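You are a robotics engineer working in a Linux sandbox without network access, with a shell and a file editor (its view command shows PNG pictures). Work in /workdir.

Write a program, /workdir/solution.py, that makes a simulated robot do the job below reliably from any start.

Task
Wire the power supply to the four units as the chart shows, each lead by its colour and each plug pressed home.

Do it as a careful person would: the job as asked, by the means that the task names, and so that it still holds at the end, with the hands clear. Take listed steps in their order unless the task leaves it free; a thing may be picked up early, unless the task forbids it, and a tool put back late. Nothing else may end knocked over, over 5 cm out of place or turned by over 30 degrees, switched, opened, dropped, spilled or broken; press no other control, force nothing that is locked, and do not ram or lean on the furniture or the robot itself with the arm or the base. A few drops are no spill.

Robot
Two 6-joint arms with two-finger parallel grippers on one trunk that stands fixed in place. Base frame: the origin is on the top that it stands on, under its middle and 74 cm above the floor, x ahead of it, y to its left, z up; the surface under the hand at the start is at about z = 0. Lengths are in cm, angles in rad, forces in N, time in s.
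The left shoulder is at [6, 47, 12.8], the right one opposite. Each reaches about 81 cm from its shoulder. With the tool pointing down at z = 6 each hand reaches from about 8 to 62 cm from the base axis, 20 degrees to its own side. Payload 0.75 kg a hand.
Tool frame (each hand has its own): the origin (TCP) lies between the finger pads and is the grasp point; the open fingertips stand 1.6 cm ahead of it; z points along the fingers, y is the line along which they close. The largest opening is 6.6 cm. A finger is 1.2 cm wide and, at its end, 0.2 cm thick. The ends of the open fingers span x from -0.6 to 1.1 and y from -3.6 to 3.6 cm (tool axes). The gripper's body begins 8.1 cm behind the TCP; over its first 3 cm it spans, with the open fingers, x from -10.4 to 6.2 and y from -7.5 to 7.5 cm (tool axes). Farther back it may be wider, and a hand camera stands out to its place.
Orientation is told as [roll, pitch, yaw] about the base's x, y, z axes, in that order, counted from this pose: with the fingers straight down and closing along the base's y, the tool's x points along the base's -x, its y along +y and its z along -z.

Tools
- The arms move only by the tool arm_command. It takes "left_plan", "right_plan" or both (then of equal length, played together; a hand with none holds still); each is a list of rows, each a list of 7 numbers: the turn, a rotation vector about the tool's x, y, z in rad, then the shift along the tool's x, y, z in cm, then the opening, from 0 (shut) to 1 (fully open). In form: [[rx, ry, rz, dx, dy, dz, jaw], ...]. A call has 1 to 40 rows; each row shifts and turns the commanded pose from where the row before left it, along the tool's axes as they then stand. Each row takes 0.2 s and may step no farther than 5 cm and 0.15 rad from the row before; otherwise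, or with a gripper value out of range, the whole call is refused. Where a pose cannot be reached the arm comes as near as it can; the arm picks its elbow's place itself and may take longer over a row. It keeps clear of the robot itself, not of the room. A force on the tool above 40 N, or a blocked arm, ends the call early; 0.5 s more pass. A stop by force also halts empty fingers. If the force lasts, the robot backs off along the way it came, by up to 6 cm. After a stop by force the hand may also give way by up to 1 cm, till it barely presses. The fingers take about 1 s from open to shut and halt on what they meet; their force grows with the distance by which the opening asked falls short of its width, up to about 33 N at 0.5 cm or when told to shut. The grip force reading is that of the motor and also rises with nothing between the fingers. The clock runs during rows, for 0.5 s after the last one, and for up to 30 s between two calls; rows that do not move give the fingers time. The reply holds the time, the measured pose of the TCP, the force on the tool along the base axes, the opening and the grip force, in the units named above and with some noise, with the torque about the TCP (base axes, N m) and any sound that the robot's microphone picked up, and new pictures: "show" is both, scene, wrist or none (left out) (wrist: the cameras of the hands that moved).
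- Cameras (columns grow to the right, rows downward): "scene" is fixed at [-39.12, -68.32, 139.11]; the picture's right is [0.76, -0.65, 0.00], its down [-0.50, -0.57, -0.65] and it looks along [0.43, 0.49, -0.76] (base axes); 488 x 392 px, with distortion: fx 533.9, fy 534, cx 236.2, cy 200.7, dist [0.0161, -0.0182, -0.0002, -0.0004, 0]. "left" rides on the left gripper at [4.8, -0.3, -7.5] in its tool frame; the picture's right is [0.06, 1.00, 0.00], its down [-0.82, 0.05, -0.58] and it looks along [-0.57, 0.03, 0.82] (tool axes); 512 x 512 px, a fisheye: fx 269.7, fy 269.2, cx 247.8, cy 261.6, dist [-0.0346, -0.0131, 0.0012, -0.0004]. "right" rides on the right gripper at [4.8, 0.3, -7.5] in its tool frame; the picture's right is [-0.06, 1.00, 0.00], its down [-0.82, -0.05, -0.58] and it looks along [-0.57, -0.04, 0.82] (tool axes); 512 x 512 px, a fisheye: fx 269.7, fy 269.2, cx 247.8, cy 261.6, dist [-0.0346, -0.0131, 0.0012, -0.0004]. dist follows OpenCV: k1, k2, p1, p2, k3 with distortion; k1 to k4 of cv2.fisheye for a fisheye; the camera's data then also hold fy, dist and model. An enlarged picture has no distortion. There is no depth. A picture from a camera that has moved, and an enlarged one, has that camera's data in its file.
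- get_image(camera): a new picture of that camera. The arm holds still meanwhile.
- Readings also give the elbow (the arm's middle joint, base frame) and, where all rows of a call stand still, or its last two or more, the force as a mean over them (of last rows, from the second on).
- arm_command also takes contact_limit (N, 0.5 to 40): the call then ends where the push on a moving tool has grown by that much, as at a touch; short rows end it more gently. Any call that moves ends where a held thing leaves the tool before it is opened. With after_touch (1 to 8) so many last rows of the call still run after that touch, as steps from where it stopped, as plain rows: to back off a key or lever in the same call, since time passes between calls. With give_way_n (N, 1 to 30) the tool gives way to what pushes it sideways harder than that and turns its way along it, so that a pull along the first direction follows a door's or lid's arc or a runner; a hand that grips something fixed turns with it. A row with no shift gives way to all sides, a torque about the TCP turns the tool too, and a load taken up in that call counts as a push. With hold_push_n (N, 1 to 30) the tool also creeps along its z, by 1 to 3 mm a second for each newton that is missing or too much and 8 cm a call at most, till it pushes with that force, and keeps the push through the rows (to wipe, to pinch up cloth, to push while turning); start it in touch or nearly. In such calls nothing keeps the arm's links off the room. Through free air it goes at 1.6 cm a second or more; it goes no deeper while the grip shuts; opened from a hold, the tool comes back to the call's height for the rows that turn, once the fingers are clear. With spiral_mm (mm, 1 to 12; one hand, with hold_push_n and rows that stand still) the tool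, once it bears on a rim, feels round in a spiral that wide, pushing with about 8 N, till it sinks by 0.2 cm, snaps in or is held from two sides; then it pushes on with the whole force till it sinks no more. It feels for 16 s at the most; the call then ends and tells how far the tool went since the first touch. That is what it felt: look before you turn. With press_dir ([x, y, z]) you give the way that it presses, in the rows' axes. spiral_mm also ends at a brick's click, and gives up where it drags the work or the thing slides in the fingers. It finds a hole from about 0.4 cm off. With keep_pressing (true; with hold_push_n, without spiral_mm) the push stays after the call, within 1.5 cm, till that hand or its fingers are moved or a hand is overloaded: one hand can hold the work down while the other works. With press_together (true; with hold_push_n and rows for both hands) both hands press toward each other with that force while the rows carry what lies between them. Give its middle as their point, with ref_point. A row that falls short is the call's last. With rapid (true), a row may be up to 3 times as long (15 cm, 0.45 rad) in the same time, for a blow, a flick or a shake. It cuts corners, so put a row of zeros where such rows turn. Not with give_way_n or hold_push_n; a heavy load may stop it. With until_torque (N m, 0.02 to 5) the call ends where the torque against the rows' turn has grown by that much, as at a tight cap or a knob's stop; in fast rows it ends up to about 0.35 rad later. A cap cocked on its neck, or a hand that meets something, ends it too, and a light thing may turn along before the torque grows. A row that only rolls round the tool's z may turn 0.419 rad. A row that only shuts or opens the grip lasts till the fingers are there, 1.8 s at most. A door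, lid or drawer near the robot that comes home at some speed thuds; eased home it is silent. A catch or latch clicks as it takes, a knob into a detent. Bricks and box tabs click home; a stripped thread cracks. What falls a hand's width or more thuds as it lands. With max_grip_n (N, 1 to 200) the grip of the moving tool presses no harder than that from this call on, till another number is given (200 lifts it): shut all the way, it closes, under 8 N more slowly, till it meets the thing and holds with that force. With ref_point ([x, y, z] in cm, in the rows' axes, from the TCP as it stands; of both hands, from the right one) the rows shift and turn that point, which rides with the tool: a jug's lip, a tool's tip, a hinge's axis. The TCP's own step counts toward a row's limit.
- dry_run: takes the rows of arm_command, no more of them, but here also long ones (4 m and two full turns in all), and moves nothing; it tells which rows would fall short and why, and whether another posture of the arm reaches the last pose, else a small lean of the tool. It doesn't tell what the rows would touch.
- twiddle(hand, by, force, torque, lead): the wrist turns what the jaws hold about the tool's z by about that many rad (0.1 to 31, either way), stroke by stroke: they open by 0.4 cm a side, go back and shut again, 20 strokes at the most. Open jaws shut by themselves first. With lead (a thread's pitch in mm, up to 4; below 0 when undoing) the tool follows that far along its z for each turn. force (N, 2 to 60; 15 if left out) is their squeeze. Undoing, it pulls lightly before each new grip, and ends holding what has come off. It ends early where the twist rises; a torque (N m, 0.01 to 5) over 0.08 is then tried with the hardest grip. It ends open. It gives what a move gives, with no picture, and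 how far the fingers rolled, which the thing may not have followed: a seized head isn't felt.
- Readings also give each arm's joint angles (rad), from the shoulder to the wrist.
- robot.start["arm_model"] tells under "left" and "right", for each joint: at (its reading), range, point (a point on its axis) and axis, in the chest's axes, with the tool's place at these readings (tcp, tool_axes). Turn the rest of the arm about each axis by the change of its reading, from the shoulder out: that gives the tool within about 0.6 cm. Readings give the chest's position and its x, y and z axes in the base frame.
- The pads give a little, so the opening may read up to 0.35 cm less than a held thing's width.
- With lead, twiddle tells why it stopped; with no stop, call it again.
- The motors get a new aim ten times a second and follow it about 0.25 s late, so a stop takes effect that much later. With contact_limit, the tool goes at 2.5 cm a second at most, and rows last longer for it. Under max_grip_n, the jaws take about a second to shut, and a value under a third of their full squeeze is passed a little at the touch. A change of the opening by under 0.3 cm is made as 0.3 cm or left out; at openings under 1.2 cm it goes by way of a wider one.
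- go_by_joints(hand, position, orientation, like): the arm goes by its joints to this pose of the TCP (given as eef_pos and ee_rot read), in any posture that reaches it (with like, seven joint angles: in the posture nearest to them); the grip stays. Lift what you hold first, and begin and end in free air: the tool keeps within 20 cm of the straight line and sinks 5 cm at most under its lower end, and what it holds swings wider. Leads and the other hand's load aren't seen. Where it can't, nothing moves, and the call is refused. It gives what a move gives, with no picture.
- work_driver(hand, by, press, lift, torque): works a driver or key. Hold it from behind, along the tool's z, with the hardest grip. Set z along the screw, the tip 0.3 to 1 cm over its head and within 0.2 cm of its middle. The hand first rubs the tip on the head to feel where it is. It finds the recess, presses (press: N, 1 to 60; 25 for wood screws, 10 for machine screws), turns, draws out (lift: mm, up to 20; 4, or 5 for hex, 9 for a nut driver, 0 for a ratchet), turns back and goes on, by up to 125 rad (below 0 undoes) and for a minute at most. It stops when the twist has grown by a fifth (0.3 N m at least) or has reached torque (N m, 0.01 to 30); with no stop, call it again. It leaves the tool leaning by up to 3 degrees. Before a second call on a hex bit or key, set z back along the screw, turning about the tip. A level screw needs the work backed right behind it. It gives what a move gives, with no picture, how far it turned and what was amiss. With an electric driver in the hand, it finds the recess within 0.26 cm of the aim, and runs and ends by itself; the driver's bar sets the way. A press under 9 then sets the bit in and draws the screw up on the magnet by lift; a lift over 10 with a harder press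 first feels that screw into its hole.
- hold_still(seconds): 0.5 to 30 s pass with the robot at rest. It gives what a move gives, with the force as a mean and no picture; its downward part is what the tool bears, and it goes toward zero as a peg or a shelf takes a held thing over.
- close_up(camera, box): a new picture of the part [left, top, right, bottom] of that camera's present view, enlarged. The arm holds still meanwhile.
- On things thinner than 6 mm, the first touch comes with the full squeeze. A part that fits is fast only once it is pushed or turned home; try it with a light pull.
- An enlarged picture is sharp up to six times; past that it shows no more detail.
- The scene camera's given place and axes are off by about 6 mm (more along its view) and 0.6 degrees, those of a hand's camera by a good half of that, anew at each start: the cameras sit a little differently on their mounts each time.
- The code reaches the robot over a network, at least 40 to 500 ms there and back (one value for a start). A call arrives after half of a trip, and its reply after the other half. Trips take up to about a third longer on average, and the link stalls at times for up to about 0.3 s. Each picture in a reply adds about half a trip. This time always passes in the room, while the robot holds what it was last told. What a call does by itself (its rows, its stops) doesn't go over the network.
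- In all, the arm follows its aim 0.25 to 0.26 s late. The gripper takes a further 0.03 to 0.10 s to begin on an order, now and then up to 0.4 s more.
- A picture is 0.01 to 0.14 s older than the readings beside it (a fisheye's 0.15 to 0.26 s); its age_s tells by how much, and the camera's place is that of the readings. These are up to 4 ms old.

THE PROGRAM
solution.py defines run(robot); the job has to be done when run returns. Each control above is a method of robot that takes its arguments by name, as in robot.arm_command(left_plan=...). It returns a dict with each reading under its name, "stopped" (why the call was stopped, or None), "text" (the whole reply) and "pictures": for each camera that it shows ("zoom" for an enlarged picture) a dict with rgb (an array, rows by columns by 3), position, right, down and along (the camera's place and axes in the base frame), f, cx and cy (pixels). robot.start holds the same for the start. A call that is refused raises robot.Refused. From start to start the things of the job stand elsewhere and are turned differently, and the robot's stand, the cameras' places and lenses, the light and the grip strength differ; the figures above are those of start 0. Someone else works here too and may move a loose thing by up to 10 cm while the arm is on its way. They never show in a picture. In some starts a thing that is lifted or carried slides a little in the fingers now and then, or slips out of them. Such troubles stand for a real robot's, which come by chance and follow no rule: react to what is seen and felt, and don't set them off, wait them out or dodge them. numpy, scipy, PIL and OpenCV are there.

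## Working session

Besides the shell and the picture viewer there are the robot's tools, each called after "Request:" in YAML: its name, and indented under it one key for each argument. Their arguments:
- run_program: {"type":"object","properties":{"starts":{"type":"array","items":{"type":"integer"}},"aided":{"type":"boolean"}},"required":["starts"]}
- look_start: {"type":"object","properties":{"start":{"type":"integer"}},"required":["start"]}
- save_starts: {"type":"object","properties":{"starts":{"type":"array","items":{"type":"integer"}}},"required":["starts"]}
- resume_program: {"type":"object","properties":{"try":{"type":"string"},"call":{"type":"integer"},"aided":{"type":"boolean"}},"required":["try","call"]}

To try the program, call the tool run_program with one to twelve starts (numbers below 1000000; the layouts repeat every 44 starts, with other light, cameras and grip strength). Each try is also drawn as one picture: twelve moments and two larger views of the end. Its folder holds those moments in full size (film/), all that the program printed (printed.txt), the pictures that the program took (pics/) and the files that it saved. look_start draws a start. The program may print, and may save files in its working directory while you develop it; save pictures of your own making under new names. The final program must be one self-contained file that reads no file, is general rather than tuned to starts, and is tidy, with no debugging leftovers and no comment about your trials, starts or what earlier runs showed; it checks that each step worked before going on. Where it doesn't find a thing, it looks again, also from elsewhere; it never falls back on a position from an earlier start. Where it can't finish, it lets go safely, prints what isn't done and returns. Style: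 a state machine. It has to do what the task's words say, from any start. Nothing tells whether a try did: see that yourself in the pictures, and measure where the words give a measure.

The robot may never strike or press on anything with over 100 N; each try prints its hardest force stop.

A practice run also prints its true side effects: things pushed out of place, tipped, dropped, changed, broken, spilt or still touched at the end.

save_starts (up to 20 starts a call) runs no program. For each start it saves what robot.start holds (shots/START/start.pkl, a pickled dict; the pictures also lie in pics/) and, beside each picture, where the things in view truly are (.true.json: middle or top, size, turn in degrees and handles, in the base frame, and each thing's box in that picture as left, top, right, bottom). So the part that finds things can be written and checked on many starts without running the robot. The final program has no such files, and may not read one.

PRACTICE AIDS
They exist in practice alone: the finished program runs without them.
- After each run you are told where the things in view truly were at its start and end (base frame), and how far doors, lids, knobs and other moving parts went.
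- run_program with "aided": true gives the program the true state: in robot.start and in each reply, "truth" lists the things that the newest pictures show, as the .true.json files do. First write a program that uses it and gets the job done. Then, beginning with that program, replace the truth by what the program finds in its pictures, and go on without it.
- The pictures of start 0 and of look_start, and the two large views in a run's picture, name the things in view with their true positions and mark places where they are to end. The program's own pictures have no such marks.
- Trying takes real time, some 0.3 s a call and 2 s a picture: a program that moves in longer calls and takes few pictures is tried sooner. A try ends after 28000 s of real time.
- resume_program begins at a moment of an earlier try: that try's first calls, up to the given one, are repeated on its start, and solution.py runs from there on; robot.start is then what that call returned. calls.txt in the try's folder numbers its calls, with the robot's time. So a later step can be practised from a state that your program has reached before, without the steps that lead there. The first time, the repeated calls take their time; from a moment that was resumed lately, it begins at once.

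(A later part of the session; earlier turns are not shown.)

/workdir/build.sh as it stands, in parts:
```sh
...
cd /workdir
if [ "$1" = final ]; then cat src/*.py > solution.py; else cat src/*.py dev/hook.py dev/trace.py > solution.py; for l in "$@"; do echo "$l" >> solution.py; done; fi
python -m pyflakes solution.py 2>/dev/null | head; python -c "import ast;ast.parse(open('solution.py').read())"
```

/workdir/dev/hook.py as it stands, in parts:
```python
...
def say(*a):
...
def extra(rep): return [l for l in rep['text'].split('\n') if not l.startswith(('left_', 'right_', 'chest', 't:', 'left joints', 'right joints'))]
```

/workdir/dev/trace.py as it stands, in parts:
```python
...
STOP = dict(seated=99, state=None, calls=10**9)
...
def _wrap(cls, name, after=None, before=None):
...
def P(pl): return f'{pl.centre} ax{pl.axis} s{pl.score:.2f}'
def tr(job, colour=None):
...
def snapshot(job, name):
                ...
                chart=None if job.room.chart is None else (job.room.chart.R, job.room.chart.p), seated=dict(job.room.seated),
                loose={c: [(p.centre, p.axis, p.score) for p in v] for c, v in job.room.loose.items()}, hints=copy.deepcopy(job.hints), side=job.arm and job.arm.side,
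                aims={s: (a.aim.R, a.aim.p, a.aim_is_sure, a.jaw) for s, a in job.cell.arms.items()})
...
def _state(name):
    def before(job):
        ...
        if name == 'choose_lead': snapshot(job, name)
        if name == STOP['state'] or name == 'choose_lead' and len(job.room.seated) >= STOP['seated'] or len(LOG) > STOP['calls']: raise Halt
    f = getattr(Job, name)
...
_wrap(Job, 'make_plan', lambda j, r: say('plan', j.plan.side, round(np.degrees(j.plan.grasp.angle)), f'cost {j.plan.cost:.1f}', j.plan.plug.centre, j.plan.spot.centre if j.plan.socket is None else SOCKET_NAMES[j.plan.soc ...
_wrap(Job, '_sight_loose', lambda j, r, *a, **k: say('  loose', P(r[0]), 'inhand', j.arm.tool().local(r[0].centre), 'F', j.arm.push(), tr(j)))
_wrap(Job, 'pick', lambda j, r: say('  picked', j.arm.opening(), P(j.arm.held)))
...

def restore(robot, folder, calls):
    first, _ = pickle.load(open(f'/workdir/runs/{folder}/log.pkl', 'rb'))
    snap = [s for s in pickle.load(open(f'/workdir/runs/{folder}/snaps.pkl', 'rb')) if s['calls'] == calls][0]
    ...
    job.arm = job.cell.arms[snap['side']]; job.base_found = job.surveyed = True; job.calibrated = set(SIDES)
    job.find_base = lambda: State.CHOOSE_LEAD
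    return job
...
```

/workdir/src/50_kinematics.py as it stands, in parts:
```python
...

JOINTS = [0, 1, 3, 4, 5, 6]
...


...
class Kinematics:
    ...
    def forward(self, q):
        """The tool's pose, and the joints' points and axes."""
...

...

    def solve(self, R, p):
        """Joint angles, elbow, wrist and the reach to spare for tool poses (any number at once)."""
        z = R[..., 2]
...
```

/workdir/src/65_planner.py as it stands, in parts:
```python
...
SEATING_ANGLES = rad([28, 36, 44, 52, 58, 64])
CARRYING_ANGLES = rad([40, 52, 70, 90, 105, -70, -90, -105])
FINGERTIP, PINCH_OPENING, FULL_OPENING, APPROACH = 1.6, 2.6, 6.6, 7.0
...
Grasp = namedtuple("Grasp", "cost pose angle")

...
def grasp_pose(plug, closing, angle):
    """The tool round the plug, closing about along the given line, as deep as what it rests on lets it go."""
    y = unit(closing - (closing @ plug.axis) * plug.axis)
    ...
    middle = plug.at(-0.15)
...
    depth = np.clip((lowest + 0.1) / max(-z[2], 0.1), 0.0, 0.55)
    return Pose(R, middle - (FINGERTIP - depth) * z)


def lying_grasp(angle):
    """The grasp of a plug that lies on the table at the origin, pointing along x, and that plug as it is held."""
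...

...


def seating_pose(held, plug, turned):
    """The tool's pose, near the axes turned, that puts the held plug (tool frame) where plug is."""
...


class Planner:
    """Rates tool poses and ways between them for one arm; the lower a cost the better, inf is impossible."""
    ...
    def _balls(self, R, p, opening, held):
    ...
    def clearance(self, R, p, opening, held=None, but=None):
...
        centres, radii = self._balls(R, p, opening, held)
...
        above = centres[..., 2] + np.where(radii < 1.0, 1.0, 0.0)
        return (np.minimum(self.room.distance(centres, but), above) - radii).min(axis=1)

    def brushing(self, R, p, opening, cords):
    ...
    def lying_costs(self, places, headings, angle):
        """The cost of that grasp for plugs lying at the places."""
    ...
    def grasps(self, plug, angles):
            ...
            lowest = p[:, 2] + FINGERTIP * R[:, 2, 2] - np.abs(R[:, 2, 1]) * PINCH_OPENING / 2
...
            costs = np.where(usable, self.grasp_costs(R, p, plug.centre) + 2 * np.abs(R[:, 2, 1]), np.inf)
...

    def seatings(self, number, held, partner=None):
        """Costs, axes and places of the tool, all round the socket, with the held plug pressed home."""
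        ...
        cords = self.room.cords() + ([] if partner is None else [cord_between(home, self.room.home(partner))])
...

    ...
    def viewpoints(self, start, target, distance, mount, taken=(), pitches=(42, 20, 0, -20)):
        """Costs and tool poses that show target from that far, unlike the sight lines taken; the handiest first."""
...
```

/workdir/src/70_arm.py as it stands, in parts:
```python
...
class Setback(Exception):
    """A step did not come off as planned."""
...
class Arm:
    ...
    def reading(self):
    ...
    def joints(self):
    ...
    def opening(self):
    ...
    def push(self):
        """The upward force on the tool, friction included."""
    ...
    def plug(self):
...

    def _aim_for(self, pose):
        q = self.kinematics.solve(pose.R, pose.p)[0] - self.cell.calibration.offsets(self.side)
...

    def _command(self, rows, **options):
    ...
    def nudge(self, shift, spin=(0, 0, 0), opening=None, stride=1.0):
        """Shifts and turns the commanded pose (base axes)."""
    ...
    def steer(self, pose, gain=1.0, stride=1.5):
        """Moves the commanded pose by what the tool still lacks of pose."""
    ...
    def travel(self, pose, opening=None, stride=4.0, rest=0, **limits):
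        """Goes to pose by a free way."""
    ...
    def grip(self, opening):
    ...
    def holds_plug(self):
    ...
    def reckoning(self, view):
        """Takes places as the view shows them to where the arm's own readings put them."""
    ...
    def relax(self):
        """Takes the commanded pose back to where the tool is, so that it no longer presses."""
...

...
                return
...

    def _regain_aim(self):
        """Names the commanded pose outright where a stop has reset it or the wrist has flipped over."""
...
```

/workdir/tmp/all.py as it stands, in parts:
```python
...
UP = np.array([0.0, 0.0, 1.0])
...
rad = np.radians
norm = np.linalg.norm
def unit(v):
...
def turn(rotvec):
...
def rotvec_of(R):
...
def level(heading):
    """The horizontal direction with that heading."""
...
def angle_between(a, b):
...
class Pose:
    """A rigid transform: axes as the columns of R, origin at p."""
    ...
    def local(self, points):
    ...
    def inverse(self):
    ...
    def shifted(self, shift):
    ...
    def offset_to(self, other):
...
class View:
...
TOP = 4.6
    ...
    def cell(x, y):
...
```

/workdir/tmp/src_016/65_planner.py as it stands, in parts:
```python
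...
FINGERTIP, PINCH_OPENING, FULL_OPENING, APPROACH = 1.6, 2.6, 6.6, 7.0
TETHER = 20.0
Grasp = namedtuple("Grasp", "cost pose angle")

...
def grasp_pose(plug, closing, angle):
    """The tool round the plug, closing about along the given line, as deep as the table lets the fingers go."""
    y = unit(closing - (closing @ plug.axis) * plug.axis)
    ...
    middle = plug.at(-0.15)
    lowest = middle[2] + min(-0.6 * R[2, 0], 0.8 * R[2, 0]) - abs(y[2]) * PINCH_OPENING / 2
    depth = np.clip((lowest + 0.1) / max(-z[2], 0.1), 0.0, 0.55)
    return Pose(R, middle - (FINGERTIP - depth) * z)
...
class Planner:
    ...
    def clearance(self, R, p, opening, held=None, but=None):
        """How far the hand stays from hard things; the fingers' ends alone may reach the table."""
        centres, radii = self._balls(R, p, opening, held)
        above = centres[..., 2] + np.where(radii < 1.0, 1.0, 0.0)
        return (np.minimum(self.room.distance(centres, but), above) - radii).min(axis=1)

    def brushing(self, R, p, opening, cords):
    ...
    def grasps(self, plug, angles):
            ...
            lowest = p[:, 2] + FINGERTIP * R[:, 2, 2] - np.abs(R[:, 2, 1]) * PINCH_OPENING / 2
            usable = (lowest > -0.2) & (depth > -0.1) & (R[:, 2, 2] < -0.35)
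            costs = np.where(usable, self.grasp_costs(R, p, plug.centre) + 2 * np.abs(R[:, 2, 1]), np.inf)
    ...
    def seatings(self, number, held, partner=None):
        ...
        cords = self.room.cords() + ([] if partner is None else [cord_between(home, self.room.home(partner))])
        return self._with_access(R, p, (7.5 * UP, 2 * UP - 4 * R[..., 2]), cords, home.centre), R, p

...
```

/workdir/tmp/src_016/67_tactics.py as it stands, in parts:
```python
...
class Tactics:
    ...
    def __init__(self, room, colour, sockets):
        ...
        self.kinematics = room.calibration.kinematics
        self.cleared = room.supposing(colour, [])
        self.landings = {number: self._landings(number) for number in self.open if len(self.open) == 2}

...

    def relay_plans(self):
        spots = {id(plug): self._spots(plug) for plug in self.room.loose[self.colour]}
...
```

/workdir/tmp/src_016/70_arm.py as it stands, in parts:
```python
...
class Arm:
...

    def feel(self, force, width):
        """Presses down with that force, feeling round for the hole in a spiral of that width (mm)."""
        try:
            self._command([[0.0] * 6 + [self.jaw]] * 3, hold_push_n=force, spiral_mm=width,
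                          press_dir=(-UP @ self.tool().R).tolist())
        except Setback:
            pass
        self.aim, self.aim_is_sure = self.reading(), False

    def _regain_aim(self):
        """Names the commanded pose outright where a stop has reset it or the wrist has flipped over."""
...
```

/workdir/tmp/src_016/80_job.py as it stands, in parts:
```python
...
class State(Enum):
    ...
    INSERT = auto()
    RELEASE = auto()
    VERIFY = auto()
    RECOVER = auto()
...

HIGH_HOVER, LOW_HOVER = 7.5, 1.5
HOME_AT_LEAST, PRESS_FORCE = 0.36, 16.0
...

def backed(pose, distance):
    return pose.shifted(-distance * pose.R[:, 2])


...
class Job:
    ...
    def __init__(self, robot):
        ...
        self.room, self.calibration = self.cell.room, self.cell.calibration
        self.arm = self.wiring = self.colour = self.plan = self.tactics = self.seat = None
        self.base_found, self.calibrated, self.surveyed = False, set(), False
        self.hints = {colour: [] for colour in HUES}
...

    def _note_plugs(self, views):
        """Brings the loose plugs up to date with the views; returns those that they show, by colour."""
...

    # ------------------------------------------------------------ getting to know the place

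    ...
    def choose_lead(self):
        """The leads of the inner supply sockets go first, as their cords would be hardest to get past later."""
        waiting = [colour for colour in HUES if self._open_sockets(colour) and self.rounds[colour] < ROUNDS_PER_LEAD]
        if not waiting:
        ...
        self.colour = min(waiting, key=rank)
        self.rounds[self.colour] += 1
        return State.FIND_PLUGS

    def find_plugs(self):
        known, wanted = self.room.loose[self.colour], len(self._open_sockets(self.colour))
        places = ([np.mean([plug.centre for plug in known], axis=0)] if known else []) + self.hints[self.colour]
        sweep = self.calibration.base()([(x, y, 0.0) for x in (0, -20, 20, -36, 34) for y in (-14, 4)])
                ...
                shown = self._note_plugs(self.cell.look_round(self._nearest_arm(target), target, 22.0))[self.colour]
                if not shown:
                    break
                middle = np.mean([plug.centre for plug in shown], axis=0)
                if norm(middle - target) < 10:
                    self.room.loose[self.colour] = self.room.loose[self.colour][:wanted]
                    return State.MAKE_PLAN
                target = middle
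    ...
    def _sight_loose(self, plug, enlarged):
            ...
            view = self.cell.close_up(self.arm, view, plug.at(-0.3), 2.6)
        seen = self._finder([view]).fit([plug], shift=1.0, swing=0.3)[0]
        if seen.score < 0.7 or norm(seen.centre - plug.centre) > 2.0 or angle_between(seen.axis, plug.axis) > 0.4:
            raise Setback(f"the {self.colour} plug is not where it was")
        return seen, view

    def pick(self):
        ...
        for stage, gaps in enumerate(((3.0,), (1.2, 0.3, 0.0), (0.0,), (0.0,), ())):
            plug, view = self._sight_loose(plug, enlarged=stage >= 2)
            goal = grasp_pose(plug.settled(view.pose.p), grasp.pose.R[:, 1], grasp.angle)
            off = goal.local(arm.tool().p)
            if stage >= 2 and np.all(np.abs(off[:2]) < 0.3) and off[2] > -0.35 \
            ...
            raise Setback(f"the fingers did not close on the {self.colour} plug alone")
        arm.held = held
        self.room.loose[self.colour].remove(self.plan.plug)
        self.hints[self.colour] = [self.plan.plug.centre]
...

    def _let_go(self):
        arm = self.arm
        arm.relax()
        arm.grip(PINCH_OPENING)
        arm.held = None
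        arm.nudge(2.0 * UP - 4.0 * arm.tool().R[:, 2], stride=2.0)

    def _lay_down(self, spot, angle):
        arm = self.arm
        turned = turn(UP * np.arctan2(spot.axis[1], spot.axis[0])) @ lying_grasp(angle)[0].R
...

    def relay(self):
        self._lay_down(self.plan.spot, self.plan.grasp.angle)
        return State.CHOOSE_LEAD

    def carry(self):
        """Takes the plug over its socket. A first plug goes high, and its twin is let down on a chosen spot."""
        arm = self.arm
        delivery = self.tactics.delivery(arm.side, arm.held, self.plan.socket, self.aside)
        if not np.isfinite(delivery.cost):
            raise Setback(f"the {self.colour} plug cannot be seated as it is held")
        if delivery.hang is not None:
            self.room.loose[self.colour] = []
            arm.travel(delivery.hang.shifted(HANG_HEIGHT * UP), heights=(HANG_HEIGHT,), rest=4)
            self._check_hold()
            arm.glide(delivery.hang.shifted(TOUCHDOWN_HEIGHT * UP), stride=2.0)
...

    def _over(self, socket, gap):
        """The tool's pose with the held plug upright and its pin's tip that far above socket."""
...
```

```bash
cd /workdir && python - <<'EOF'
import re
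def sub(path, old, new):
    s=open(path).read(); assert s.count(old)==1,(path,old,s.count(old)); open(path,'w').write(s.replace(old,new))

# kinematics: yield
sub('src/50_kinematics.py','''JOINTS = [0, 1, 3, 4, 5, 6]
''','''JOINTS = [0, 1, 3, 4, 5, 6]
JOINT_YIELD = np.array([15.0, 3.4, 3.4, 13.0, 11.0, 100.0]) * 1e-5  # rad per N cm
''')
sub('src/50_kinematics.py','''    def solve(self, R, p):
''','''    def give(self, q, force):
        """The shift and turn by which the commanded pose has to lead the tool for it to press with that force."""
        tool, points, axes = self.forward(q)
        jacobian = np.c_[np.cross(axes, tool.p - points), axes].T
        return jacobian @ (JOINT_YIELD * (force @ jacobian[:3]))

    def solve(self, R, p):
''')

# arm
sub('src/70_arm.py','''    def feel(self, force, width):
        """Presses down with that force, feeling round for the hole in a spiral of that width (mm)."""
        try:
            self._command([[0.0] * 6 + [self.jaw]] * 3, hold_push_n=force, spiral_mm=width,
                          press_dir=(-UP @ self.tool().R).tolist())
        except Setback:
            pass
        self.aim, self.aim_is_sure = self.reading(), False

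''','''    def bear_down(self, over, force, lowest):
        """Presses down with that force, kept plumb over that pose, unless the tool sinks to the height lowest."""
        for _ in range(12):
            off, lacking = self.tool().offset_to(over), force - self.push()
            off[2] = 0.0
            if self.tool().p[2] < lowest or lacking < 1.0 and (norm(off[:2]) < 0.07 or lacking < -3.0):
                return
            more = np.clip(0.8 * lacking, 0.0, 5.0) * (norm(off[:2]) < 0.12)
            step = 0.8 * off + self.kinematics.give(self.joints(), -more * UP)
            self.nudge(step[:3], step[3:], stride=0.35)

''')

# planner
sub('src/65_planner.py','''    lowest = middle[2] + min(-0.6 * R[2, 0], 0.8 * R[2, 0]) - abs(y[2]) * PINCH_OPENING / 2
''','''    lowest = middle[2] - plug.floor + min(-0.6 * R[2, 0], 0.8 * R[2, 0]) - abs(y[2]) * PINCH_OPENING / 2
''')
sub('src/65_planner.py','as deep as the table lets the fingers go','as deep as what it rests on lets it go')
sub('src/65_planner.py','''def seating_pose(held, plug, turned):''','''def held_by_relief(angle):
    """The plug in the tool's frame with the fingertips round its strain relief, where they bear on its shoulder."""
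    axis = np.array([np.sin(angle), 0.0, np.cos(angle)])
    return Plug(np.array([0.45, 0.0, 1.3]) + 1.93 * axis, axis)


def seating_pose(held, plug, turned):''')
sub('src/65_planner.py','''        """How far the hand stays from hard things; the fingers' ends alone may reach the table."""
        centres, radii = self._balls(R, p, opening, held)
        above = centres[..., 2] + np.where(radii < 1.0, 1.0, 0.0)
        return (np.minimum(self.room.distance(centres, but), above) - radii).min(axis=1)
''','''        """How far the hand stays from hard things; the fingers' ends alone may reach the table or the base's top."""
        centres, radii = self._balls(R, p, opening, held)
        centres[..., 2] += np.where(radii < 1.0, np.where(centres[..., 2] > TOP, 0.5, 0.0), 0.0)
        above = centres[..., 2] + np.where(radii < 1.0, 1.0, 0.0)
        return (np.minimum(self.room.distance(centres, but), above) - radii).min(axis=1)
''')
sub('src/65_planner.py','''            usable = (lowest > -0.2) &''','''            usable = (lowest > plug.floor - 0.2) &''')
sub('src/65_planner.py','''(7.5 * UP, 2 * UP - 4 * R[..., 2])''','''(HIGH_HOVER * UP, -APPROACH * R[..., 2])''')
sub('src/65_planner.py','''TETHER = 20.0
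''','''HIGH_HOVER, TETHER = 7.5, 20.0
''')
EOF
cat dev/t_feas.py
```

```text
exec(open('/workdir/dev/load.py').read())
from truth import things
WIRING={'yellow':[2,7],'blue':[1,4],'green':[3,5],'red':[0,6]}
def world(s):
    st=pickle.load(open(f'/workdir/shots/{s}/start.pkl','rb')); cell=Cell(Fake(st)); T=things(s)
    by=lambda n:[t for t in T if t['name']==n]
    if by('machine base'): base=base_pose(by('machine base')[0])
    else:
        h=base_pose(by('probe holder')[0]); base=h@Pose(p=[-45.4,1.15,0])
    cell.calibration.place_base(base,.1)
    cell.room.chart=base_pose(by('wiring chart')[0]) if by('wiring chart') else base@Pose(p=[0,24,0])
    for c in HUES: cell.room.loose[c]=[Plug(t['centre'],level(rad(t['yaw']+90))) for t in by(c+' plug')]
    return cell
if __name__=='__main__':
  for s in map(int,sys.argv[1:]):
    cell=world(s); room=cell.room; t0=time.time()
    print('start',s,cell.calibration.x[24:])
    for c,socks in WIRING.items():
        out=[]
        for side,arm in cell.arms.items():
            g=[[ (int(round(np.degrees(x.angle))),round(x.cost,1)) for x in arm.planner.grasps(pl,SEATING_ANGLES)] for pl in room.loose[c]]
            seat={SOCKET_NAMES[n]:[round(float(arm.planner.seatings(n,lying_grasp(a)[1])[0].min()),1) for a in SEATING_ANGLES] for n in socks}
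            print('  ',c,side,[' '.join(f'{a}:{k}' for a,k in x) for x in g],seat)
        for n in socks: room.seated[n]=c
        room.loose[c]=[]
    print(time.time()-t0)
```

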